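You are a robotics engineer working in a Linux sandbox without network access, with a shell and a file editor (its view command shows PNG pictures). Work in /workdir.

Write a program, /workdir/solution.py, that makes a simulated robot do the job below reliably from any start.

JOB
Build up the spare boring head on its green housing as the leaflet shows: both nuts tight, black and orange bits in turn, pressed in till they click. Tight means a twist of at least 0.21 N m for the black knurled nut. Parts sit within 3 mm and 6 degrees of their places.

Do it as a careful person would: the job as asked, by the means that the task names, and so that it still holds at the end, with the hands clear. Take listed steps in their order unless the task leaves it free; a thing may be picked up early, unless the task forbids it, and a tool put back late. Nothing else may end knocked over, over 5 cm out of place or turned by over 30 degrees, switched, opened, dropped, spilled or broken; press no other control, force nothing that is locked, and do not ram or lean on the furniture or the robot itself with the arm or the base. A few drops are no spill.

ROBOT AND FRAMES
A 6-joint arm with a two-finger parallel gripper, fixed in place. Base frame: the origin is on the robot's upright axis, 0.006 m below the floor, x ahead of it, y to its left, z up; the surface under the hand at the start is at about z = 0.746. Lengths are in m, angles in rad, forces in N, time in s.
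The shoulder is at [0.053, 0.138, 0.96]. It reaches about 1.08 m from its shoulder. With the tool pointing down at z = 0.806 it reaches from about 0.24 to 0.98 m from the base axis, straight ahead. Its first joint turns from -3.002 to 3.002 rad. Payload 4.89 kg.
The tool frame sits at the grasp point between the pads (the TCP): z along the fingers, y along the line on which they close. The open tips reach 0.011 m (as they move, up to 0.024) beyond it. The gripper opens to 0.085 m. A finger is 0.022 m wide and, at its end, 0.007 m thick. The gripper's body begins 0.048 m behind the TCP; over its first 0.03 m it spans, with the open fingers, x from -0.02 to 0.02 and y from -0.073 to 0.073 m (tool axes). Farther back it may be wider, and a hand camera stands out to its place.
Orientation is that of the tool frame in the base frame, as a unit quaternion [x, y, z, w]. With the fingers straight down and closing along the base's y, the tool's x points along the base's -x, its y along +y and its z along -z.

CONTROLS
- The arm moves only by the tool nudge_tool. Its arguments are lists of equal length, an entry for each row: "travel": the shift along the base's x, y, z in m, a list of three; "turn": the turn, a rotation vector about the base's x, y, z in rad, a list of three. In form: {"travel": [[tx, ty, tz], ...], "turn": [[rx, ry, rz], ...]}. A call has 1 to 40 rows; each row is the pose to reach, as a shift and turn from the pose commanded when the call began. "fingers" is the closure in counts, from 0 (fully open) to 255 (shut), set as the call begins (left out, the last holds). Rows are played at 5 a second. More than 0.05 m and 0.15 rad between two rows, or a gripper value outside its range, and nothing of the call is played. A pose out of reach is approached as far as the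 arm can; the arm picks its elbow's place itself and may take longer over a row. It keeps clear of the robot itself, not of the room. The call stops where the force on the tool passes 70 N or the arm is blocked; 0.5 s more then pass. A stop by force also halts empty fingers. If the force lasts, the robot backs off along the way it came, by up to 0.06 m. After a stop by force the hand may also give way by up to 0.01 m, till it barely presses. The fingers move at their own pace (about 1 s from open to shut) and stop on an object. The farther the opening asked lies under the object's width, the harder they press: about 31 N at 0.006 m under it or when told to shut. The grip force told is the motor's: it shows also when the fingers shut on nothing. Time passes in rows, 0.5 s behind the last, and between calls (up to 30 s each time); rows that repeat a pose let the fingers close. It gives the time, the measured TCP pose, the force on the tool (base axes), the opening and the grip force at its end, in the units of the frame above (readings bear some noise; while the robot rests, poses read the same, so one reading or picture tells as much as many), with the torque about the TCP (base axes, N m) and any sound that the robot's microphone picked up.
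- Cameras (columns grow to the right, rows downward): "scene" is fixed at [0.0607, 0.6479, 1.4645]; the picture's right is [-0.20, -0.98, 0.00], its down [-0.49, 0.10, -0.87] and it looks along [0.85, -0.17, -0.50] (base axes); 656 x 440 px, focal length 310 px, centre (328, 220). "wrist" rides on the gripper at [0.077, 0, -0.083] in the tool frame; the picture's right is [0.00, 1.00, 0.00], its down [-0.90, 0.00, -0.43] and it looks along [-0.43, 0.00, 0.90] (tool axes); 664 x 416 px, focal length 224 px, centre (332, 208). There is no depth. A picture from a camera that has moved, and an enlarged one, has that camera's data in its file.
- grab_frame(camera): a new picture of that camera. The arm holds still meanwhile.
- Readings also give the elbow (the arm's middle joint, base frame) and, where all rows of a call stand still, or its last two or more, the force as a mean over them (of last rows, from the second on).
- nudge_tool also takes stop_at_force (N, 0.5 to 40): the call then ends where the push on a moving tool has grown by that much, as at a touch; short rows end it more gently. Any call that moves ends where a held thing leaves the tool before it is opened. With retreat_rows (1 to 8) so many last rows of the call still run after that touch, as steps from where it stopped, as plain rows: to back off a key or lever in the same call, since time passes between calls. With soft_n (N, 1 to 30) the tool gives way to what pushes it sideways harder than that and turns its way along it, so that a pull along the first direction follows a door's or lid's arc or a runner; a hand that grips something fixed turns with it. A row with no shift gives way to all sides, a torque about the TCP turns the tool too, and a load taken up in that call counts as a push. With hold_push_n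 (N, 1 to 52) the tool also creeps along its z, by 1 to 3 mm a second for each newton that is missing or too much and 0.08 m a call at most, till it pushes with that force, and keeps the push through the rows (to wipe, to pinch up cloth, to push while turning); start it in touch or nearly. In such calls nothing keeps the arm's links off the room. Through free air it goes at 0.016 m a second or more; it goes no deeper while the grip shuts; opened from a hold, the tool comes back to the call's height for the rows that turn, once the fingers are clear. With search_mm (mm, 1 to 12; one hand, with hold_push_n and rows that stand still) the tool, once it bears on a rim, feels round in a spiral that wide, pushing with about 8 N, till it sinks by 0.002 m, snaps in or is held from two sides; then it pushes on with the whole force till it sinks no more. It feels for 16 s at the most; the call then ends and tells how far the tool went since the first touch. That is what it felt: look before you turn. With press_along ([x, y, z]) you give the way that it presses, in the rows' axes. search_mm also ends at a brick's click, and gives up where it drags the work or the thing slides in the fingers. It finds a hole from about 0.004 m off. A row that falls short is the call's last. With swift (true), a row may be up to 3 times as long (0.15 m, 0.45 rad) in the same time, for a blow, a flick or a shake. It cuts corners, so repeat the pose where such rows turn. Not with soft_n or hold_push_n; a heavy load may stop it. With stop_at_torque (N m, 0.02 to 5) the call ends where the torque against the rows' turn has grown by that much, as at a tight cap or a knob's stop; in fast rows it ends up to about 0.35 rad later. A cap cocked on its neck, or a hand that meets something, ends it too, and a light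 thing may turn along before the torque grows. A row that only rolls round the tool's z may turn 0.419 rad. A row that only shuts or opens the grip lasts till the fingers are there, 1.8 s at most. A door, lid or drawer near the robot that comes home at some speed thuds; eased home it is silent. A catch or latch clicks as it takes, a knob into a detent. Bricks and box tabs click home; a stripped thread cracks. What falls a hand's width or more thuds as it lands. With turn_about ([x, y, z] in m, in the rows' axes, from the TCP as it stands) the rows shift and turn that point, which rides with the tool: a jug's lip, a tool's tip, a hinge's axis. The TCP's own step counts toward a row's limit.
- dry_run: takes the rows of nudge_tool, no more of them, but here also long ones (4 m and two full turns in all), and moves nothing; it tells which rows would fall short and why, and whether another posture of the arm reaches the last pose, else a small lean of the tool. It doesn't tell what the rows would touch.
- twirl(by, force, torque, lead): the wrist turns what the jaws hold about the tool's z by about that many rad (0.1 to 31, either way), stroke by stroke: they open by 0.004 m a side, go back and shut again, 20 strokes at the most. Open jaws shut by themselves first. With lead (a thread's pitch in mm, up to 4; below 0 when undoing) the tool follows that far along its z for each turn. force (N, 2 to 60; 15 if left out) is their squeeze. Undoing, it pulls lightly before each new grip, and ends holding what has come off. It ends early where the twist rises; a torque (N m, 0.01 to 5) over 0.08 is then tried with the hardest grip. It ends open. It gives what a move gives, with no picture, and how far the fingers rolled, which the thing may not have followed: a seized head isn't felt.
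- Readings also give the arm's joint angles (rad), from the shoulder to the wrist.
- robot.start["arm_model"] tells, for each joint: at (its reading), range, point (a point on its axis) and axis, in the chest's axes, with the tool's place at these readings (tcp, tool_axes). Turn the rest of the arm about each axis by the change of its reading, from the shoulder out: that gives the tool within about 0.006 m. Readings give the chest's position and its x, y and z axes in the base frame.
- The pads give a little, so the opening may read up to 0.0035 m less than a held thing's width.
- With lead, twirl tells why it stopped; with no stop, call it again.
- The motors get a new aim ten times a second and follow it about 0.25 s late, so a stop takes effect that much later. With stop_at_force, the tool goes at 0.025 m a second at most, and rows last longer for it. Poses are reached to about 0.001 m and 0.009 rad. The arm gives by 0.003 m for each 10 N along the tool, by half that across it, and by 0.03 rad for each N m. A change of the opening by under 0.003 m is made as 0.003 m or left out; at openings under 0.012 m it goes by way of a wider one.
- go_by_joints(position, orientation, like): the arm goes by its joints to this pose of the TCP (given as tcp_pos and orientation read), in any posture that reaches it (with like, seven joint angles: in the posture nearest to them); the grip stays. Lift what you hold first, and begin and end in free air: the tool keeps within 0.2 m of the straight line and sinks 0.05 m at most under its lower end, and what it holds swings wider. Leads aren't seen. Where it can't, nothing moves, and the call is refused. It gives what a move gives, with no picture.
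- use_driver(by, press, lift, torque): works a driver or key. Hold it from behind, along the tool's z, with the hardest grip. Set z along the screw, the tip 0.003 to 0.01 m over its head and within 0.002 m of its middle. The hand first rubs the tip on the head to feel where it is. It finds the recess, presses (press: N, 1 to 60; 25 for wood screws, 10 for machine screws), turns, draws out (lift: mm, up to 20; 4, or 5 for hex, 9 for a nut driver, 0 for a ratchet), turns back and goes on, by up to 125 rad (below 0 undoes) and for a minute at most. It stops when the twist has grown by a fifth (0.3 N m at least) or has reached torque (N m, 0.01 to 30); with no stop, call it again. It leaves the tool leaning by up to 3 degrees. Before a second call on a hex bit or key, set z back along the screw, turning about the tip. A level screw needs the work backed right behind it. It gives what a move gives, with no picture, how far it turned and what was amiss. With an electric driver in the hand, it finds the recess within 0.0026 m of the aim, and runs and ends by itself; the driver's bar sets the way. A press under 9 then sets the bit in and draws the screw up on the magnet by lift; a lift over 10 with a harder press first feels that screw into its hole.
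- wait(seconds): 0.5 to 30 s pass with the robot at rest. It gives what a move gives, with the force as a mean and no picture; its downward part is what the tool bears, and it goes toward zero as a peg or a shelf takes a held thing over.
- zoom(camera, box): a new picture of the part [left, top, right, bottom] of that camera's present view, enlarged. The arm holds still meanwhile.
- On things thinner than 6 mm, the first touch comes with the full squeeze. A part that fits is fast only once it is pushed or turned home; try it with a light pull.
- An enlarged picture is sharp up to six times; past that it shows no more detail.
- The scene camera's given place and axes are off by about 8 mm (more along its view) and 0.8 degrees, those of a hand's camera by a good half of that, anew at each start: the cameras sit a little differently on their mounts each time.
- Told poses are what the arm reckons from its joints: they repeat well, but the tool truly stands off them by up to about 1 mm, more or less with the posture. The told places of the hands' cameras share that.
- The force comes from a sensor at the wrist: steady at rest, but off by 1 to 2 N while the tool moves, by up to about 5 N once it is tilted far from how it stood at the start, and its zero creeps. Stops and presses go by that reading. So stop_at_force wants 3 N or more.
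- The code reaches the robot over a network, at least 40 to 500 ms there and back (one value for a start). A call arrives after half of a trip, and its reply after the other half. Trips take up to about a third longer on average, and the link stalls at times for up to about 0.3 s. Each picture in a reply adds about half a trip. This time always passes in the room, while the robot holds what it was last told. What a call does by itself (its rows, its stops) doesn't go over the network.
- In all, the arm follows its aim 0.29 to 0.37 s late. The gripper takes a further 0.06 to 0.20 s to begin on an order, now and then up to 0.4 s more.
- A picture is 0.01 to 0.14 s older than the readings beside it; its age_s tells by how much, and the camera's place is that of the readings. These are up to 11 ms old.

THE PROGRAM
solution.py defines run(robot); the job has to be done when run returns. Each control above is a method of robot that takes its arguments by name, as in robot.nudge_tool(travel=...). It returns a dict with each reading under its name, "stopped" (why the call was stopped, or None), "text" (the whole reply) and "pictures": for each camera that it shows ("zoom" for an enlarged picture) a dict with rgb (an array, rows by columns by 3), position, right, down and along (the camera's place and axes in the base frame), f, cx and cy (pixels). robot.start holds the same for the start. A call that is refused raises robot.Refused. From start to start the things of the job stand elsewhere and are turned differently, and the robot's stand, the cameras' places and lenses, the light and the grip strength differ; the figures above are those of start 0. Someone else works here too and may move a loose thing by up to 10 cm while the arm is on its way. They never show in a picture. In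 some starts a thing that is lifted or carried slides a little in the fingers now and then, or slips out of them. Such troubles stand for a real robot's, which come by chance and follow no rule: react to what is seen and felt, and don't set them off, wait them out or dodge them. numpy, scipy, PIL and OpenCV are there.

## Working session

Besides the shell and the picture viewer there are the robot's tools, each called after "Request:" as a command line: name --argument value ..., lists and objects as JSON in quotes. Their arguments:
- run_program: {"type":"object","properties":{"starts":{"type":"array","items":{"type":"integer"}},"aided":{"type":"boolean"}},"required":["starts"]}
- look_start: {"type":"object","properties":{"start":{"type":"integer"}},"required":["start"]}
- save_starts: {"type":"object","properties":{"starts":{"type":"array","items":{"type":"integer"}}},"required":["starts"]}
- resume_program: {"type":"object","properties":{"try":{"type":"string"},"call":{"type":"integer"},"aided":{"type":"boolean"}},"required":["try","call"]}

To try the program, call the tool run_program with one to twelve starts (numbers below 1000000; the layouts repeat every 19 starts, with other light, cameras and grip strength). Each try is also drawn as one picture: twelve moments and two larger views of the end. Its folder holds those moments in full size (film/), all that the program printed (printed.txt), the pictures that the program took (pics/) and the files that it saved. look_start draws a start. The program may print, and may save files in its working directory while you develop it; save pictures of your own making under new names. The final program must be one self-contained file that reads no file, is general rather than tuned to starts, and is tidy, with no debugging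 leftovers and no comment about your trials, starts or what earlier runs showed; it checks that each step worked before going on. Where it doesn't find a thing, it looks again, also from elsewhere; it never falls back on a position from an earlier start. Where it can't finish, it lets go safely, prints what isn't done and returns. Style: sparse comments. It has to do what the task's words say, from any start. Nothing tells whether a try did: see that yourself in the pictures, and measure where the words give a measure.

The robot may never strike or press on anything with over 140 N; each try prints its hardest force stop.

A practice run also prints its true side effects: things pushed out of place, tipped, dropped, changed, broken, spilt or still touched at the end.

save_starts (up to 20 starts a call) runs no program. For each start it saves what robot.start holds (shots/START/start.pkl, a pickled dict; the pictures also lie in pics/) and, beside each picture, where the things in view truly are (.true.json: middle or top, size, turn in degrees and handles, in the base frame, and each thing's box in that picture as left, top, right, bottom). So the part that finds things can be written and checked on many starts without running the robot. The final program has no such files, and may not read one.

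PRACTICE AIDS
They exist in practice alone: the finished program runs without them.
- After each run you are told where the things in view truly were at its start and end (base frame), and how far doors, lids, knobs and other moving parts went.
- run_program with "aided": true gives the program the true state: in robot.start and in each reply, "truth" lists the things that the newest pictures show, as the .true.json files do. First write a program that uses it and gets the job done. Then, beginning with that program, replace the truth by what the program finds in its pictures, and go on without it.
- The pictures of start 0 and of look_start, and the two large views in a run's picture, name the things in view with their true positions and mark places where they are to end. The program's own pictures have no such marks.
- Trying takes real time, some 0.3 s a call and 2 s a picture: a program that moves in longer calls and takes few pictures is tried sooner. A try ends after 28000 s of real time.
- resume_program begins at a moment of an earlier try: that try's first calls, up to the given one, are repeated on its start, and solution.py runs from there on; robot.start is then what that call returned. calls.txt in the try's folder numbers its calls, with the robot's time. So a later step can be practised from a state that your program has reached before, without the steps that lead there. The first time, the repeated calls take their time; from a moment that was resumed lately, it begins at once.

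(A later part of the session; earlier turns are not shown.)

View /workdir/a.png

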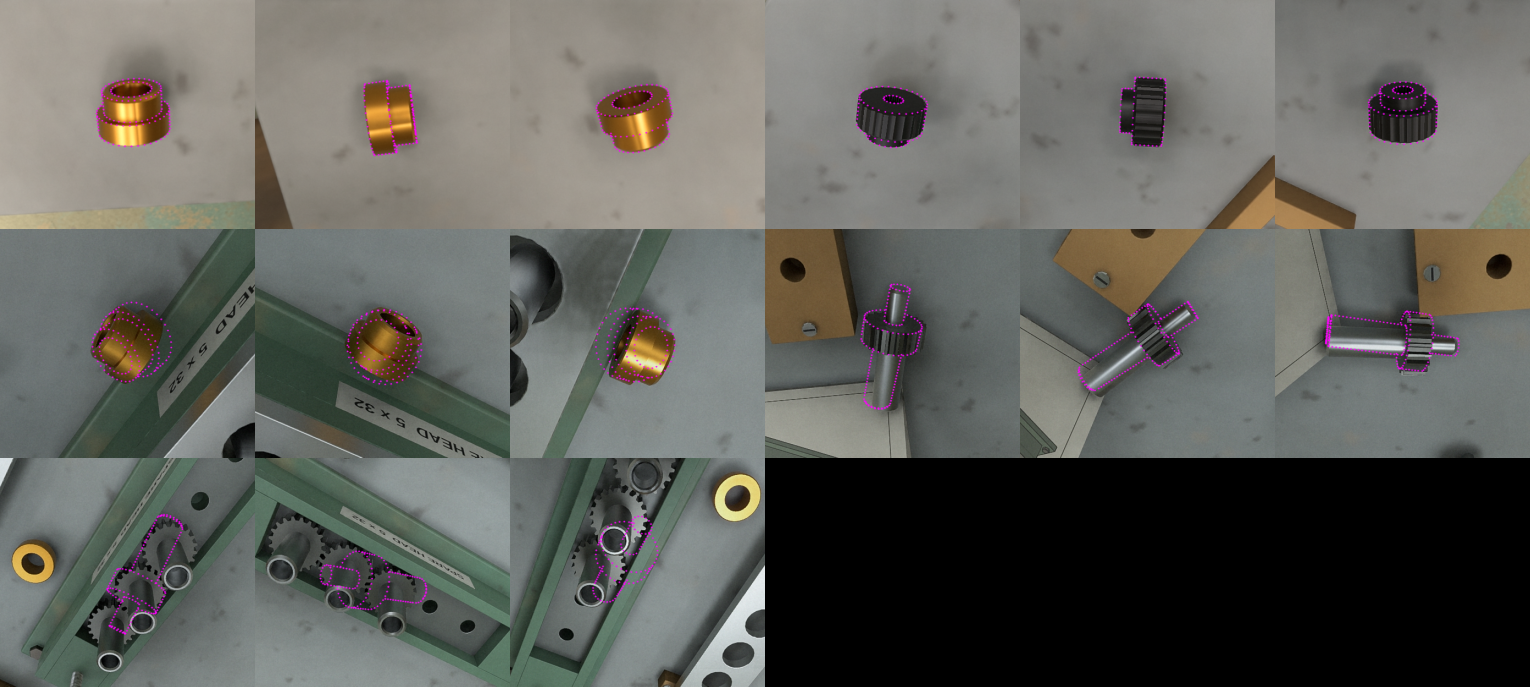

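```bash
cd /workdir && wc -l src/*.py && cat src/10_head.py src/20_geom.py src/25_shapes.py src/30_view.py
```

```text
   56 src/10_head.py
  113 src/20_geom.py
  136 src/25_shapes.py
  185 src/30_view.py
   69 src/35_fit.py
  147 src/40_arm.py
  137 src/45_world.py
  333 src/50_hand.py
  160 src/60_eyes.py
  245 src/70_job.py
 1581 total
"""Builds up the spare boring head: spindles, cover, nuts, bushes, bits.

All work is done in the bench frame: its origin lies on the bench under the middle bore,
x runs along the bores toward the bit rack, y points to the leaflet and z up.
"""
from collections import Counter
from copy import copy
from dataclasses import dataclass
from functools import cached_property, lru_cache
from itertools import islice, product
from typing import NamedTuple

import cv2
import numpy as np
from scipy import ndimage
from scipy.optimize import least_squares
from scipy.spatial.transform import Rotation

MM = 0.001
EX, EY, UP = np.eye(3)
DOWN = np.diag([-1.0, 1.0, -1.0])
ROUGH_BENCH_Z = 0.743
FULLY_OPEN = 0.0852
WRIST_LENGTH = 0.242
WRIST_RADIUS = 0.06
# How far the upper arm may lean back at each pan before it meets the robot's own stand
LEAN_BACK = (0.45, 0.55, 0.7, 0.85, 1.2, 1.65, 2.0), (0.8, 0.4, 0.28, 0.25, 0.24, 0.12, 0)
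TRAVEL_FLOOR = 0.083
MOST_SLANT = 1.06
SURE = 0.7
NUT_TWIST = 0.3

# The fixture
BORES = np.array([[32 * k, 0, 38] for k in range(-2, 3)]) * MM
STUDS = np.array([[-112, 0, 52], [112, 0, 52]]) * MM
BORE_RADIUS = 5.22 * MM
RACK_FEET = np.array([[x, pitch * k - 20, 5] for x, pitch in ((-215, 54), (210, 48)) for k in range(-2, 3)]) * MM
RAILS = np.array([0, -130, 16]) * MM
BLOCKS = np.array([
    [(-150, -40, -9), (150, 40, 8)], [(-130, -26, -9), (130, 26, 38)],
    [(-130, -26, 0), (130, -18, 52)], [(-130, 18, 0), (130, 26, 52)],
    [(-130, -26, 0), (-83, 26, 52)], [(83, -26, 0), (130, 26, 52)],
    *[[(x - 3.5, -3.5, 0), (x + 3.5, 3.5, 74)] for x in (-112, 112)],
    *[[(x - 6, y - 6, 0), (x + 6, y + 6, 13)] for x in (-140, 140) for y in (-31, 31)],
    *[[(x - 7, -166, -9), (x + 7, -94, 16)] for x in (-92, 92)],
    [(-237, -162, -9), (-193, 122, 23)], [(196, -138, -9), (224, 98, 23)],
    [(-1000, -180, -9), (-585, 150, 70)]]) * MM
WORK_AREA = np.array([(-0.56, -0.225, 0), (0.378, 0.36, 0.1)])

SURVEY = [(0, 0.12), (0.15, 0.12), (0.29, 0.12), (0.29, -0.1), (0.15, -0.08), (0, -0.1),
          (-0.17, -0.08), (-0.34, -0.1), (-0.34, 0.12), (-0.17, 0.12)]
# Target along the bores, yaw in degrees, pitch, distance, and the target's offset toward the camera
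CALIBRATION_LOOKS = [(0, 90, 0, 0.16, 0.01), (0, 90, 0.6, 0.12, 0.01), (0, 45, -0.15, 0.12, 0.01),
                     (-0.015, 0, 0, 0.09, -0.05), (0, 0, 0, 0.1, 0.06), (0, 135, -0.15, 0.12, 0.01),
                     (0.015, 180, 0, 0.09, -0.05), (0, 180, 0, 0.1, 0.06)]


class GiveUp(Exception):
    pass


class Mishap(Exception):
    """Something went wrong that another attempt may put right."""


class Pose(NamedTuple):
    p: np.ndarray
    R: np.ndarray = np.eye(3)

    def apply(self, points):
        return points @ self.R.T + self.p

    def local(self, points):
        return (points - self.p) @ self.R

    def shifted(self, by):
        return Pose(self.p + by, self.R)

    def inverse(self):
        return Pose(-self.p @ self.R, self.R.T)

    def __matmul__(self, other):
        return Pose(self.apply(other.p), self.R @ other.R)

    @property
    def tilt(self):
        return np.arccos(np.clip(self.R[2, 2], -1, 1))


class Poses(NamedTuple):
    """Many poses at once."""
    p: np.ndarray
    R: np.ndarray

    @staticmethod
    def of(poses):
        return Poses(*map(np.array, zip(*poses)))

    def apply(self, points):
        return points @ self.R.swapaxes(1, 2) + self.p[:, None]

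    def some(self, which):
        return Poses(self.p[which], self.R[which])


def dot(a, b):
    return (a * b).sum(-1)


def wrap(angle):
    return (angle + np.pi) % (2 * np.pi) - np.pi


def unit(v):
    return v / np.maximum(np.linalg.norm(v, axis=-1, keepdims=True), 1e-12)


def rot(vector):
    return Rotation.from_rotvec(vector).as_matrix()


def spin(angle):
    c, s = np.cos(angle), np.sin(angle)
    return np.array([[c, -s, 0], [s, c, 0], [0, 0, 1]])


def rotvec(matrix):
    return Rotation.from_matrix(matrix).as_rotvec()


def swing(a, b):
    """The shortest turn that takes direction a to direction b, as a rotation vector."""
    normal = np.cross(a, b)
    return unit(normal) * np.arctan2(np.linalg.norm(normal), a @ b)


def pointing(axis):
    return rot(swing(UP, unit(axis + 1e-9)))


@lru_cache(maxsize=None)
def ring(n):
    angle = (np.arange(n) + 0.5)[:, None] * 2 * np.pi / n
    return np.cos(angle) * EX + np.sin(angle) * EY


def span(half, step):
    return np.arange(-round(half / step), round(half / step) + 1) * step


def grid(xs, ys, zs=(0.0,)):
    return np.stack(np.meshgrid(xs, ys, zs, indexing="ij"), -1)


def at_height(p, z):
    return np.array([p[0], p[1], z])


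def flat_distance(a, b):
    return np.linalg.norm((a - b)[..., :2], axis=-1)


def tool(yaw, pitch=0.0):
    return spin(yaw) @ rot(EY * pitch) @ DOWN


def first(items):
    return items[0]


def box_distance(points, low, high):
    outside = np.moveaxis(np.maximum(low - points, points - high), -1, 0).copy()
    return np.sqrt((np.maximum(outside, 0) ** 2).sum(0)) + np.minimum(outside.max(0), 0)


class Round:
    """A turned part, foot at z = 0: a stack of cylinders (radius, bottom, top), and rims on its end faces."""

    def __init__(self, name, colour, stack, rims, grip, tips, clarity, lean, loose=2.5, rest=np.pi / 2):
        self.name, self.colour, self.clarity, self.lean, self.loose = name, colour, clarity, lean, loose * MM
        self.stack, self.rims = np.array(stack) * MM, np.array(rims).reshape(-1, 2) * MM
        self.grip, self.tips = self.stack[grip], tips * MM
        self.rests = np.array([0, rest, np.pi])
        self.width, self.height = 2 * self.grip[0], self.stack[-1, 2]
        self.middle = UP * (self.height / 2 + self.stack[self.stack[:, 0].argmax(), 1:].mean()) / 2
        self.size = np.hypot(self.stack[:, 0].max(), self.height / 2)
        self.cloud = np.concatenate([ring(12) * r + UP * z for r, low, high in self.stack
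                                     for z in np.linspace(low, high, 2 + int((high - low) / 0.012))])
        self.core = np.linspace(0.3, 0.9, 12)[:, None] * self.height * UP
        self.patches = [ring(16) * (r + 0.003) + np.array([[low * UP], [high * UP]]) for r, low, high in self.stack]
        steps = 11 if self.size > 0.03 else 8
        self.attitudes = [pointing(np.cos(tilt) * UP + np.sin(tilt) * spoke) for tilt in np.linspace(0, np.pi, steps + 1)
                          for spoke in ring(1 + int(2 * steps * np.sin(tilt)))]

    def distance(self, points):
        flat = np.stack([np.hypot(points[..., 0], points[..., 1]), points[..., 2]], -1)
        return np.min([box_distance(flat, (-r, low), (r, high)) for r, low, high in self.stack], 0)

    def outline(self, eye):
        """Points on the edges that are seen from the eye, and the edges' directions."""
        points, tangents = [], []
        toward = unit(at_height(eye, 0) + 1e-9)

        def add_circle(radius, z, face_seen):
            spokes = ring(8 + 4 * int(radius / 0.002))
            spokes = spokes if face_seen else spokes[spokes @ eye > radius]
            points.append(spokes * radius + UP * z)
            tangents.append(spokes[:, [1, 0, 2]] * (-1, 1, 0))

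        for r, low, high in self.stack:
            add_circle(r, high, eye[2] > high)
            if high - low < 0.002:  # a chamfer
                continue
            add_circle(r, low, eye[2] < low)
            cosine = r / max(toward @ eye, 1e-6)
            if cosine < 0.7:
                levels = np.linspace(low, high, 3 + int((high - low) * (toward @ unit(eye)) / 0.002))[1:-1, None]
                for side in (1, -1):
                    spoke = cosine * toward + side * np.sqrt(1 - cosine ** 2) * toward[[1, 0, 2]] * (-1, 1, 0)
                    points.append(r * spoke + UP * levels)
                    tangents.append(UP * np.ones_like(levels))
        outer = sum(map(len, points))
        for r, z in self.rims:
            if (eye[2] > z) == (z > 0):
                add_circle(r, z, True)
        points, tangents = np.concatenate(points), np.concatenate(tangents)
        rays = points[:, None] + unit(eye - points)[:, None] * np.geomspace(0.0007, 0.05, 9)[:, None]
        radial, z = np.hypot(rays[..., 0], rays[..., 1]), rays[..., 2]
        hidden = np.any([(radial < r - 1e-4) & (z > low) & (z < high) for r, low, high in self.stack], (0, 2))
        hidden[outer:] = False
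        return points[~hidden], tangents[~hidden]

    def skin(self, eye):
        """Points that show the part's own colour."""
        r, low, high = self.stack[self.stack[:, 0].argmax()]
        return ring(12) * 0.78 * r + UP * np.interp(unit(eye)[2], (-0.7, 0.7), (low, high))


class Plate:
    """The cover, underside at z = 0."""
    name, colour, clarity, lean, loose = "cover", "holed", 0.9, 0.3, 0.0025
    width, height, size = 0.052, 0.010, 0.133
    grip = np.array([0.026, 0, 0.01])
    middle, corner = UP * 0.005, np.array([0.130, 0.026, 0.010])
    holes = np.array([[x, 0, 10] for x in (-64, -32, 0, 32, 64, -112, 112)]) * MM
    radii = np.array([12.35] * 5 + [4.55] * 2) * MM
    cloud = grid(span(0.13, 0.01), span(0.026, 0.013), (0, 0.01)).reshape(-1, 3)
    core = grid(span(0.1, 0.02), (-0.02, 0.02), [0.005]).reshape(-1, 3)
    patches = [hole + ring(16) * (r + 0.002) for hole, r in zip(holes, radii)]
    attitudes = [spin(yaw) @ rot(EY * pitch) for yaw in np.arange(0, np.pi, 0.1) for pitch in (0, -0.25, 0.25)]

    def distance(self, points):
        return box_distance(points, self.corner * (-1, -1, 0), self.corner)

    def outline(self, eye):
        spokes = ring(24)
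        sides = grid(span(0.125, 0.005), (-0.026, 0.026), [0.01]).reshape(-1, 3)
        ends = grid((-0.13, 0.13), span(0.024, 0.004), [0.01]).reshape(-1, 3)
        points = [sides, ends] + [hole + spokes * r for hole, r in zip(self.holes, self.radii)]
        tangents = [EX + 0 * sides, EY + 0 * ends] + [np.cross(UP, spokes)] * len(self.holes)
        return np.concatenate(points), np.concatenate(tangents)


BIT_STACK = [(5, 0, 18), (8, 18, 34), (3.25, 34, 73)]
SPINDLE = Round("spindle", "dark", [(5, 0, 18), (15.3, 18, 30), (8, 30, 68.6), (6.8, 68.6, 70)], [(6, 70), (5.2, 68.7)], grip=2, tips=45, clarity=0.48, lean=0.95, rest=1.75)
NUT = Round("nut", "dark", [(9, 0, 5), (13.7, 5, 17)], [(4, 0), (4, 17)], grip=1, tips=4, clarity=0.8, lean=0.03, loose=14)
BUSH = Round("bush", "bronze", [(12, 0, 9), (15, 9, 18)], [(8.25, 0), (8.25, 18)], grip=1, tips=7, clarity=0.9, lean=0.03, loose=11)
BLACK_BIT = Round("black bit", "dark", BIT_STACK, [], grip=1, tips=21, clarity=0.65, lean=1.2, loose=9)
ORANGE_BIT = Round("orange bit", "orange", BIT_STACK, [], grip=1, tips=21, clarity=0.65, lean=1.2, loose=9)
COVER = Plate()
STOCK = {COVER: 1, BLACK_BIT: 3, ORANGE_BIT: 2, BUSH: 5, NUT: 2, SPINDLE: 5}


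def tip_length(width):
    return 0.0244 - 0.93 * (0.05715 - np.sqrt(0.05715 ** 2 - (width / 2 - 0.005) ** 2))


def finger_sections(width):
    """Cross-sections of a finger in the tool frame: z, inner y, outer y, half width."""
    tip, inner = tip_length(width) / MM, width / 2 / MM
    return np.array([(tip, inner, inner + 7, 11), (tip - 6, inner, inner + 7, 11), (tip - 8, inner, inner + 11, 11),
                     (tip - 20, inner, inner + 14, 11), (tip - 40, inner, inner + 28, 14),
                     (-50, inner, 62 + inner / 4, 20)]) * MM


def fingertips(opening):
    return np.array([(x, y, z) for z, _, outer, half in finger_sections(opening)[[0, 2, 3]]
                     for x in (-half, half) for y in (-outer, outer)])


@lru_cache(maxsize=None)
def hand_cloud(opening_mm):
    """Points on the surface of the fingers, the gripper's body and the camera."""
    sections = finger_sections(opening_mm * MM)
    points = []
    for z in sections[0, 0] - np.array([0, 3, 6, 8, 12, 16, 20, 25, 30, 35, 40, 47, 54, 61, 68]) * MM:
        inner, outer, half = (np.interp(-z, -sections[:, 0], sections[:, k]) for k in (1, 2, 3))
        section = grid(np.linspace(-half, half, 4), np.linspace(inner, outer, 2 + int((outer - inner) / 0.01)), [z])
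        points += [section, section * (1, -1, 1)]
    points.append(grid(span(0.02, 0.01), span(0.073, 0.0122), (-0.05, -0.07, -0.088)))
    points.append(grid(np.linspace(0.04, 0.098, 6), span(0.018, 0.009), (-0.074, -0.094, -0.114)))
    points.append(grid((-0.057, -0.045), span(0.024, 0.012), (-0.078, -0.1, -0.12)))
    points += [ring(20) * 0.041 - UP * back for back in np.arange(0.085, 0.21, 0.02)]
    return np.concatenate([p.reshape(-1, 3) for p in points])


class View:
    """A picture with its camera placed in the bench frame."""

    def __init__(self, picture, frame, mount=np.zeros(6)):
        self.picture = picture
        self.rgb = picture["rgb"].astype(np.float32)
        self.f = picture["f"]
        self.centre = np.array([picture["cx"], picture["cy"]]) - 0.5
        left, _, right = np.linalg.svd(np.array([picture[k] for k in ("right", "down", "along")]).T)
        self.told_axes = left @ right
        self.free = np.pad(np.ones(np.array(self.rgb.shape[:2]) - 6, np.float32), 3)
        self.edge_maps = {}
        self.place(frame, mount)

    def place(self, frame, mount):
        turn = spin(-frame[3])
        self.eye = turn @ (self.picture["position"] + self.told_axes @ mount[:3] - frame[:3])
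        self.axes = turn @ self.told_axes @ rot(mount[3:])
        return self

    def project(self, points):
        q = (points - self.eye) @ self.axes
        return q[..., :2] / np.maximum(q[..., 2:], 1e-4) * self.f + self.centre

    def rays(self, pixels):
        n = (pixels - self.centre) / self.f
        return unit(np.concatenate([n, np.ones_like(n[..., :1])], -1)) @ self.axes.T

    def on_level(self, pixels, z):
        rays = self.rays(pixels)
        return self.eye + rays * ((z - self.eye[2]) / rays[..., 2])[..., None]

    def scale(self, point):
        return self.f / max((point - self.eye) @ self.axes[:, 2], 0.02)

    def hide_fingers(self, hand, width):
        for side in (1, -1):
            corners = [[(x, side * y, z) for x in (-half, half) for y in (inner - 0.001, outer + 0.003)]
                       for z, inner, outer, half in finger_sections(width) + (0.001, 0, 0, 0.002)]
            for k in range(len(corners) - 1):
                self.blank(self.free, hand.apply(np.array(corners[k:k + 2])))
        return self

    def without(self, parts):
        """The same view with these parts masked, so that their edges aren't taken for another's."""
        view = copy(self)
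        view.free = self.free.copy()
        for part in parts:
            for patch in part.shape.patches:
                self.blank(view.free, part.pose.apply(patch))
        return view

    def blank(self, image, points):
        pixels = np.clip(self.project(points).reshape(-1, 2), -9999, 9999).astype(np.int32)
        cv2.fillConvexPoly(image, cv2.convexHull(pixels), 0)

    def shows(self, points):
        return self.sample(self.free, points) > 0.5

    @staticmethod
    def read(image, pixels):
        flat = np.clip(pixels.reshape(-1, 2), -9, 9999).astype(np.float32)
        padded = np.pad(flat, ((0, -len(flat) % 256), (0, 0))).reshape(-1, 256, 2)
        values = cv2.remap(image, padded, None, cv2.INTER_LINEAR)
        return values.reshape(-1, *image.shape[2:])[:len(flat)].reshape(pixels.shape[:-1] + image.shape[2:])

    def sample(self, image, points):
        return self.read(image, self.project(points))

    @cached_property
    def log(self):
        return np.log(self.rgb + 12)

    @cached_property
    def grey(self):
        return self.log.mean(2)

    @cached_property
    def chroma(self):
        return blur(self.log[..., ::2] - self.log[..., 1:2], 1.0)

    @cached_property
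    def colours(self):
        """How well each pixel fits each of the parts' colours, judged against the grey bench."""
        plain = (np.linalg.norm(self.chroma, axis=2) < 0.2) & (self.free > 0)
        plain &= self.grey >= (np.percentile(self.grey[plain], 70) - 0.6 if plain.any() else 0)
        weight = plain.astype(np.float32) + 1e-3
        red, blue = np.moveaxis(self.chroma - np.average(self.chroma.reshape(-1, 2), 0, weight.ravel()), 2, 0)
        bench = cv2.blur(self.grey * weight, (181, 181)) / cv2.blur(weight, (181, 181))
        yellow_glare = ramp(self.rgb[..., :2].min(2), 230, 245) * ramp(-self.chroma[..., 1], 0.02, 0.08)
        return {"dark": ramp(bench - blur(self.grey, 1), 0.1, 0.6) * ramp(np.hypot(red, blue), 0.3, 0.15) * ramp(red, -0.2, -0.08),
                "bronze": np.maximum(ramp(-blue - 1.3 * red, 0.16, 0.3) * ramp(red, -0.1, -0.03), yellow_glare),
                "orange": ramp(red + 0.3 * blue, 0.3, 0.5),
                "holed": ramp(cv2.morphologyEx(self.grey, cv2.MORPH_CLOSE, np.ones((41, 41))) - self.grey, 0.15, 0.5)}

    def edges(self, sigma):
        """Edge directions as doubled angles, of length one on a clear edge and near zero on plain ground."""
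        sigma = 1.4 ** max(round(np.log(sigma) / np.log(1.4)), 0)
        if sigma not in self.edge_maps:
            smooth = blur(self.root, sigma)
            dx, dy = (cv2.Sobel(smooth, -1, k, 1 - k, scale=sigma / 8) for k in (1, 0))
            xx, xy, yy = (cv2.transform(a * b, np.ones((1, 3))) for a, b in ((dx, dx), (dx, dy), (dy, dy)))
            floor = 6 * np.median((xx + yy)[::4, ::4]) + 0.01
            self.edge_maps[sigma] = np.dstack([xx - yy, 2 * xy]) / (xx + yy + floor)[..., None]
        return self.edge_maps[sigma]

    @cached_property
    def root(self):
        return np.sqrt(self.rgb + 8)


def ramp(values, zero, one):
    return np.clip((values - zero) / (one - zero), 0, 1).astype(np.float32)


def blur(image, sigma):
    return cv2.GaussianBlur(image, (0, 0), sigma)


def find_fixture(view, yaws):
    """Matches the green housing between its two wooden racks; gives a score and a frame."""
    cell = 0.006
    x, y, _ = np.moveaxis(grid(span(0.27, cell), span(0.15, cell) - 0.02)[:, :, 0], -1, 0)
    template = np.zeros(x.shape + (2,), np.float32)
    template[(abs(x) < 0.15) & (abs(y) < 0.04)] = -0.36, -0.24
    template[(abs(x) < 0.08) & (abs(y) < 0.016)] = -0.15, -0.1
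    template[(abs(x + 0.215) < 0.022) & (abs(y + 0.02) < 0.142)] = 0.24, -0.5
    template[(abs(x - 0.21) < 0.014) & (abs(y + 0.02) < 0.118)] = 0.24, -0.5
    template = blur(template, 1.2)
    cells = grid(span(0.66, cell), span(0.66, cell))[:, :, 0]
    middle = np.array([0.5, 0.25, ROUGH_BENCH_Z + 0.022])
    best = -1.0, None
    for yaw in yaws:
        points = middle + cells @ spin(yaw).T
        plan = view.sample(view.chroma, points)
        plan[::2, ::2] += 0.05
        match = cv2.matchTemplate(plan, template, cv2.TM_CCOEFF_NORMED)
        i, j = np.unravel_index(match.argmax(), match.shape)
        if match[i, j] > best[0]:
            origin = points[i + x.shape[0] // 2, j + x.shape[1] // 2] + spin(yaw) @ EY * 0.02
            best = match[i, j], np.array([origin[0], origin[1], ROUGH_BENCH_Z, yaw])
    return best


def match_holes(view, holes, radius, shifts, yaws):
    """Shifts and turns a pattern of dark holes onto the picture; gives the moved holes."""
    size = radius * view.scale(holes.mean(0))
    closed = cv2.morphologyEx(blur(view.grey, 0.25 * size), cv2.MORPH_CLOSE,
                              cv2.getStructuringElement(cv2.MORPH_ELLIPSE, (int(3 * size) | 1,) * 2))
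    blob = blur(view.grey, 1.3 * size) - blur(view.grey, 0.55 * size)
    dark = np.sqrt(np.clip(np.minimum(blob, closed - blur(view.grey, 0.55 * size)), 0, None))
    best = -1.0, None
    for yaw in yaws:
        moved = (holes - holes.mean(0)) @ spin(yaw).T + holes.mean(0) + shifts.reshape(-1, 1, 3)
        score = view.sample(dark, moved).mean(1)
        if score.max() > best[0]:
            best = score.max(), moved[score.argmax()]
    return best[1]


def fit_hole(view, centre, radius, reach=0.003):
    """The middle of a hole near the given place, or None if no clean rim of that size is there."""
    spokes = ring(48)
    design = np.c_[spokes[:, :2], np.ones(48)]
    rows, size = np.arange(48), radius
    for half in (reach, 0.0015, 0.001):
        steps = np.linspace(-half, half, 41)
        points = centre + spokes[:, None] * (size + steps)[:, None]
        if not view.shows(points).all():
            return None
        slope = ndimage.gaussian_filter1d(view.sample(view.rgb, points).mean(-1), 2.5, axis=1, order=1)
        peak = np.clip(slope.argmax(1), 1, 39)
        before, top, after = (slope[rows, peak + k] for k in (-1, 0, 1))
        fraction = np.clip(0.5 * (before - after) / np.minimum(before - 2 * top + after, -1e-6), -1, 1)
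        offsets = steps[peak] + fraction * half / 20
        weights = np.ones(48)
        for _ in range(8):
            change = np.linalg.lstsq(design * weights[:, None], offsets * weights, rcond=None)[0]
            misfit = offsets - design @ change
            scatter = max(1.5 * np.median(abs(misfit)), 3e-5)
            weights = 1 / (1 + (misfit / scatter / 2) ** 2)
        centre, size = centre + at_height(change, 0), size + change[2]
    return centre if scatter < 0.25 * MM and abs(size - radius) < 0.4 * MM + 0.08 * radius else None
```

```bash
cd /workdir && cat src/35_fit.py src/40_arm.py
```

```text
SLIDING = np.eye(6)[:2]
FREE = np.eye(6)


def seen_outline(shape, pose, view):
    """The outline's points, their pixels and the edges' normals in the picture."""
    points, tangents = shape.outline(pose.local(view.eye))
    points = pose.apply(points)
    pixels = view.project(points)
    along = unit(view.project(points + 1e-4 * tangents @ pose.R.T) - pixels)
    return points, pixels, along[:, ::-1] * (1, -1)


def match(shape, pose, views, grain=0.0003, shifts=np.zeros((1, 3))):
    """How well the outline lies on edges of the pictures (about 1 for a true pose), for each shift."""
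    middle = pose.apply(shape.middle)
    total, seen = 0.0, 0.0
    for view in views:
        _, pixels, normals = seen_outline(shape, pose, view)
        nx, ny = normals.T
        centre = view.project(middle)
        growth = 1 / (1 + shifts @ view.axes[:, 2] * view.scale(middle) / view.f)
        moved = view.project(middle + shifts)[:, None] + (pixels - centre) * growth[:, None, None]
        free = view.read(view.free, moved)
        edges = view.read(view.edges(grain * view.scale(middle)), moved)
        total += ((edges[..., 0] * (nx ** 2 - ny ** 2) + edges[..., 1] * 2 * nx * ny) * free).mean(1)
        seen += free.mean(1)
    return total / np.maximum(seen, 0.6) / shape.clarity


def tint(shape, pose, views):
    """The share of the part's skin that has its colour."""
    total, seen = 0.0, 1e-6
    for view in views:
        points = pose.apply(shape.skin(pose.local(view.eye)))
        free = view.shows(points)
        total, seen = total + view.sample(view.colours[shape.colour], points) @ free, seen + free.sum()
    return total / seen


def refine(shape, pose, views, freedom, reaches=(3, 2, 1.2, 0.8, 0.5, 0.5)):
    """Pulls the outline onto the nearest edges. The rows of freedom are the allowed shifts and turns."""
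    steps = np.linspace(-1.5, 1.5, 25)
    twists = freedom * np.repeat([1, 1 / shape.size], 3)
    for reach in reaches:
        middle = pose.apply(shape.middle)
        rows, offsets, weights = [], [], []
        for view in views:
            points, pixels, normals = seen_outline(shape, pose, view)
            scale = view.scale(middle)
            half = max(reach * MM * scale, 2)
            profile = view.read(view.root, pixels[:, None] + normals[:, None] * steps[:, None] * half)
            slope = ndimage.gaussian_filter1d(profile, max(1.0, 6 / half), axis=1, order=1)
            pull = (slope ** 2).sum(-1) * np.exp(-1.5 * steps ** 2) + 1e-9
            offsets.append(pull ** 2 @ steps / (pull ** 2).sum(1) * half / scale)
            weights.append(view.read(view.free, pixels) * pull.max(1) / (pull.max(1) + 0.01) * reach * MM * scale / half)
            moved = points + 1e-5 * (twists[:, None, :3] + np.cross(twists[:, None, 3:], points - middle))
            rows.append(((view.project(moved) - pixels) * normals).sum(-1).T / scale / 1e-5)
        rows, offsets, weights = map(np.concatenate, (rows, offsets, weights))
        change = np.zeros(len(twists))
        for tolerance in (1.0, 0.5, 0.3, 0.3):
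            w = weights / (1 + ((offsets - rows @ change) / (tolerance * reach * MM)) ** 2)
            change = np.linalg.solve(rows.T * w @ rows + 0.02 * np.eye(len(twists)), rows.T @ (w * offsets))
        twist = change @ twists
        R = rot(twist[3:]) @ pose.R
        pose = Pose(middle + twist[:3] - R @ shape.middle, R)
    return pose


def lean_and_yaw(R):
    lean = swing(-UP, R[:, 2])
    upright = rot(-lean) @ R
    return lean, np.arctan2(-upright[1, 0], -upright[0, 0])


class Arm:
    """Moves the tool in the bench frame and keeps track of the pose last commanded."""

    def __init__(self, robot):
        self.robot = robot
        self.frame = np.zeros(4)
        self.mount = np.zeros(6)
        self.heard = []
        self.take(robot.start, adopt=True)

    def take(self, reply, adopt):
        self.reply = reply
        if reply.get("heard"):
            self.heard.append(str(reply["heard"]))
        if adopt:
            self.aim = np.array(reply["tcp_pos"]), Rotation.from_quat(reply["orientation"]).as_matrix()

    def from_base(self, p, R=np.eye(3)):
        turn = spin(-self.frame[3])
        return Pose(turn @ (p - self.frame[:3]), turn @ R)

    def to_base(self, pose):
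        turn = spin(self.frame[3])
        return turn @ pose.p + self.frame[:3], turn @ pose.R

    @property
    def pose(self):
        return self.from_base(*self.aim)

    @property
    def measured(self):
        return self.from_base(self.reply["tcp_pos"], Rotation.from_quat(self.reply["orientation"]).as_matrix())

    @property
    def force(self):
        return spin(-self.frame[3]) @ self.reply.get("mean force", self.reply["ft_force"])

    @property
    def twist(self):
        """The torque against a clockwise turn."""
        return self.reply["ft_torque"][2]

    @property
    def width(self):
        return self.reply["width"]

    @property
    def shoulder(self):
        return self.from_base(self.reply["chest position"] + 0.06 * EX).p

    def posture(self, pose):
        """For one pose or many: whether it is comfortably in reach, the last joint's angle, and points along the wrist."""
        x, y, z = np.moveaxis(pose.R, -1, 0)
        wrist = pose.p - WRIST_LENGTH * z - self.shoulder
        radius = flat_distance(wrist, 0)
        pan = np.arctan2(wrist[..., 1], wrist[..., 0]) - np.arcsin(0.134 / np.maximum(radius, 0.134))
        side = np.stack([-np.sin(pan), np.cos(pan), 0 * pan], -1)
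        link = unit(np.cross(z, side))
        knuckle = wrist - 0.1 * link
        forearm = knuckle - 0.134 * side
        roll = np.arctan2(dot(link, y), -dot(link, x))
        reach = np.linalg.norm(forearm, axis=-1)
        back = np.arccos(np.minimum((reach ** 2 + 0.027) / (0.85 * reach), 1)) - np.arccos(forearm[..., 2] / reach)
        fine = ((reach > 0.19) & (reach < 0.803) & (radius > 0.25) & (abs(dot(z, side)) < 0.9) & (abs(roll) < 2.9)
                & (back < np.interp(wrap(pan + self.frame[3]), *LEAN_BACK)))
        return fine, roll, np.array([wrist, wrist - 0.05 * link, knuckle, knuckle - 0.067 * side, forearm]) + self.shoulder

    def path(self, start, goal, step=0.045):
        """Rows along a straight line, turning the way that keeps the last joint inside its range."""
        (lean0, yaw0), (lean1, yaw1) = lean_and_yaw(start.R), lean_and_yaw(goal.R)
        wanted = self.posture(start)[1] - self.posture(goal)[1]
        turn = wanted + wrap(yaw1 - yaw0 - wanted)
        count = max(np.linalg.norm(goal.p - start.p) / step, (abs(turn) + np.linalg.norm(lean1 - lean0)) / 0.14, 1)
        return [Pose(start.p + f * (goal.p - start.p), rot(lean0 + f * (lean1 - lean0)) @ tool(yaw0 + f * turn))
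                for f in np.linspace(0, 1, int(np.ceil(count)) + 1)[1:]]

    def rows(self, poses):
        travels, turns, turn = [], [], np.zeros(3)
        for p, R in map(self.to_base, poses):
            short = rotvec(R @ self.aim[1].T)
            turn = min((short, short - 2 * np.pi * unit(short)), key=lambda way: np.linalg.norm(way - turn))
            travels.append((p - self.aim[0]).tolist())
            turns.append(turn.tolist())
        return {"travel": travels, "turn": turns}

    def can_follow(self, poses):
        picked = np.unique(np.linspace(0, len(poses) - 1, 40).round().astype(int))
        try:
            return "would fall short" not in self.robot.dry_run(**self.rows([poses[i] for i in picked]))["text"]
        except self.robot.Refused:
            return False

    def play(self, poses, **options):
        """True if every row was reached."""
        for k in range(0, len(poses), 22):
            chunk = poses[k:k + 22]
            reply = self.robot.nudge_tool(**self.rows(chunk), **options)
            ended = bool(reply["stopped"]) or any(key.startswith("out of reach") for key in reply)
            self.aim = self.to_base(chunk[-1])
            self.take(reply, adopt=ended or "hold_push_n" in options or "soft_n" in options)
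            if ended:
                return False
        return True

    def go(self, goal, step=0.045, hold=0, **options):
        return self.play(self.path(self.pose, goal, step) + [goal] * hold, **options)

    def shift(self, by, **options):
        return self.go(self.pose.shifted(by), **options)

    def turn(self, angle, **options):
        return self.go(Pose(self.pose.p, spin(angle) @ self.pose.R), **options)

    def set_fingers(self, width):
        counts = int(np.clip(round(255 * (1 - width / FULLY_OPEN)), 0, 255))
        for _ in range(3):
            before = self.width
            self.play([self.pose] * 3, fingers=counts)
            if abs(self.width - width) < 0.002 or abs(self.width - before) < 0.001 or self.reply["grasp_force"] > 15:
                break

    def view(self, camera="wrist", box=None):
        reply = self.robot.zoom(camera=camera, box=box) if box else self.robot.grab_frame(camera=camera)
        picture = next(iter(reply["pictures"].values()))
        if camera == "scene":
            return View(picture, self.frame)
        return View(picture, self.frame, self.mount).hide_fingers(self.measured, self.width)

    def close_up(self, target, radius):
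        """An enlarged wrist picture that shows this much round the target."""
        self.play([self.pose])
        start = self.robot.start
        home = Pose(np.array(start["tcp_pos"]), Rotation.from_quat(start["orientation"]).as_matrix())
        lens = View(start["pictures"]["wrist"], np.zeros(4), self.mount)
        target = home.apply(self.measured.local(target))
        size = np.array(lens.rgb.shape[1::-1])
        half = size / 2 * np.clip(2 * radius * lens.scale(target) / size[1], 1 / 5, 1)
        middle = np.clip(lens.project(target), half, size - half)
        return self.view(box=[int(round(c)) for c in (*(middle - half), *(middle + half))])
```

```bash
cd /workdir && cat src/45_world.py
```

```text
@dataclass(eq=False)
class Part:
    shape: object
    pose: Pose
    fitted: bool = False
    guessed: bool = False

    @property
    def middle(self):
        return self.pose.apply(self.shape.middle)

    @property
    def stands(self):
        """Whether it rests square on one of its ends."""
        return np.sin(self.pose.tilt) < 0.003 / self.shape.size

    def square_up(self):
        low = self.pose.apply(np.array([[0], [self.shape.height]]) * UP)[:, 2].min()
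        level = min((0, RACK_FEET[0, 2], RAILS[2]), key=lambda z: abs(z - low))
        pose = Pose(at_height(self.middle, level if abs(level - low) < 0.002 else low),
                    spin(np.arctan2(self.pose.R[1, 0], self.pose.R[0, 0])))
        self.pose = pose if self.pose.tilt < 1 or self.shape is COVER else pose @ Pose(UP * self.shape.height, DOWN)


class World:
    """What is known to stand on the bench."""
    SLOPE = np.array([0, np.cos(1.1), np.sin(1.1)])

    def __init__(self):
        self.parts = []
        self.leaflet = Pose(np.array([0, 0.17, 0]))

    def distance(self, points, without=(), limit=0.03):
        """The distance of each point from the nearest thing, up to the limit."""
        flat = points.reshape(-1, 3)
        sheet = self.leaflet.local(flat)
        leaflet = np.max([abs(sheet[:, 0]) - 0.215, sheet @ np.cross(EX, self.SLOPE), sheet[:, 2] - 0.27], 0)
        backdrop = np.minimum(0.42 - flat[:, 1], np.maximum(flat[:, 0] + 0.53, 0.19 - flat[:, 1]))
        nearest = np.minimum(np.minimum(backdrop, leaflet), limit)
        low = np.flatnonzero(flat[:, 2] < 0.15 + limit)
        if len(low):
            near = flat[low]
            least, most = near.min(0) - limit, near.max(0) + limit
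            found = [nearest[low]]
            found += [box_distance(near, *block)
                      for block in BLOCKS[np.all((BLOCKS[:, 0] < most) & (BLOCKS[:, 1] > least), 1)]]
            found += [part.shape.distance(part.pose.local(near)) for part in self.parts
                      if part not in without and box_distance(part.middle, least, most) < 1.2 * part.shape.size]
            nearest[low] = np.min(found, 0)
        return nearest.reshape(points.shape[:-1])

    def has_room(self, shape, pose):
        points = pose.apply(shape.cloud)
        return (points[:, 2].min() > -0.003 and np.percentile(self.distance(points), 35) > -0.002
                and self.distance(pose.apply(shape.core)).min() > -0.001)

    def find_leaflet(self, views):
        """Finds the foot of the leaflet by the step from the grey bench to its warm white."""
        foot = span(0.2, 0.025)[:, None] * EX
        side = np.arange(0.01, 0.1, 0.02)[:, None] * self.SLOPE
        edge = np.concatenate([foot, side - 0.21 * EX, side + 0.21 * EX])
        inward = np.concatenate([self.SLOPE + 0 * foot, EX + 0 * side, -EX + 0 * side]) * 0.003
        places = grid(span(0.18, 0.005), span(0.09, 0.003) + 0.21).reshape(-1, 1, 3)
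        views = [view for view in views if view.shows(places).mean() > 0.3]
        best = -np.inf
        for yaw in span(0.3, 0.015):
            R, score = spin(yaw), 0.0
            for view in views:
                paper = view.chroma[..., 0] - view.chroma[..., 1] + 0.3 * cv2.dilate(view.grey, None)
                inside, outside = (places + (edge + k * inward) @ R.T for k in (1, -1))
                step = np.clip(view.sample(paper, inside) - view.sample(paper, outside), -0.12, 0.12)
                score += (step * view.shows(inside) * view.shows(outside)).sum(1)
            if np.max(score) > best:
                best, self.leaflet = np.max(score), Pose(places[np.argmax(score), 0], R)

    def spots(self, colour, views, count):
        """Places in free space at which the pictures agree on a patch of this colour."""
        low, high = WORK_AREA
        points = grid(np.arange(low[0], high[0], 0.004), np.arange(low[1], high[1], 0.004), (0.014, 0.03, 0.05, 0.07, 0.095))
        total, seen = np.zeros((2,) + points.shape[:3])
        for view in views:
            scale = view.f / view.eye[2]
            unexplained = view.colours[colour] * view.without(self.parts).free
            view.blank(unexplained, self.leaflet.apply(np.array(
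                [x * EX + s * self.SLOPE for x in (-0.21, 0.21) for s in (0.035, 0.2)])))
            patch = blur(unexplained, 0.006 * scale) - 0.7 * blur(unexplained, 0.016 * scale)
            free = view.shows(points)
            total += np.sqrt(np.clip(view.sample(patch, points), 0, None)) * free
            seen += free
        value = total / (seen + 0.3) * (seen > 1)
        value[value > 0.15] *= self.distance(points[value > 0.15]) > 0.005
        level, value = value.argmax(2), value.max(2)
        i, j = np.nonzero((value == ndimage.maximum_filter(value, 7)) & (value > 0.15))
        return points[i, j, level[i, j]][np.argsort(-value[i, j])[:count]]


def best_views(views, point, count=4):
    showing = [view for view in views if view.shows(point + ring(8) * 0.01).mean() > 0.6]
    return sorted(showing, key=lambda view: -view.scale(point))[:count]


def rate(shape, pose, views):
    """The match of the outline, cut down where a part that isn't bare metal lacks its colour."""
    colour = 1 if shape in (SPINDLE, COVER) else min(0.3 + 1.5 * tint(shape, pose, views), 1)
    return match(shape, pose, views, 0.0005 if shape is SPINDLE else 0.0003)[0] * colour


def fit_standing(shape, views, foot, reach, R=np.eye(3)):
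    shifts = grid(span(reach, 0.002), span(reach, 0.002)).reshape(-1, 3)
    pose = Pose(foot + shifts[match(shape, Pose(foot, R), views, 0.0008, shifts).argmax()], R)
    pose = refine(shape, pose, views, FREE[[0, 1, 5]] if shape is COVER else SLIDING, (2, 1.2, 0.8, 0.5))
    return rate(shape, pose, views), pose


def fit_anyhow(shape, views, spot, world):
    """Tries the part in every direction round the spot."""
    shifts = grid(span(0.0105, 0.0035), span(0.0105, 0.0035), span(0.016, 0.008)).reshape(-1, 3)
    guesses = []
    for R in shape.attitudes:
        pose = Pose(spot - R @ shape.middle, R)
        pose = pose.shifted(UP * max(0.016 - pose.apply(shape.cloud)[:, 2].min(), 0))
        scores = match(shape, pose, views, 0.0017, shifts)
        guesses.append((scores.max(), pose.shifted(shifts[scores.argmax()])))
    fits = [polish(shape, refine(shape, pose, views, FREE, (4, 3, 3, 2, 2, 1.2)), views)
            for _, pose in sorted(guesses, key=first)[-8:]]
    return max(((score * world.has_room(shape, pose), pose) for score, pose in fits), key=first)


def polish(shape, pose, views):
    """Frees a nearly right pose from highlights, which pull harder than a faint outline."""
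    shifts = grid(span(0.0032, 0.0008), span(0.0032, 0.0008), span(0.0045, 0.0015)).reshape(-1, 3)
    for _ in range(2):
        pose = pose.shifted(shifts[match(shape, pose, views, shifts=shifts).argmax()])
        pose = refine(shape, pose, views, FREE, (0.8, 0.8, 0.5, 0.5))
    return rate(shape, pose, views), pose
```

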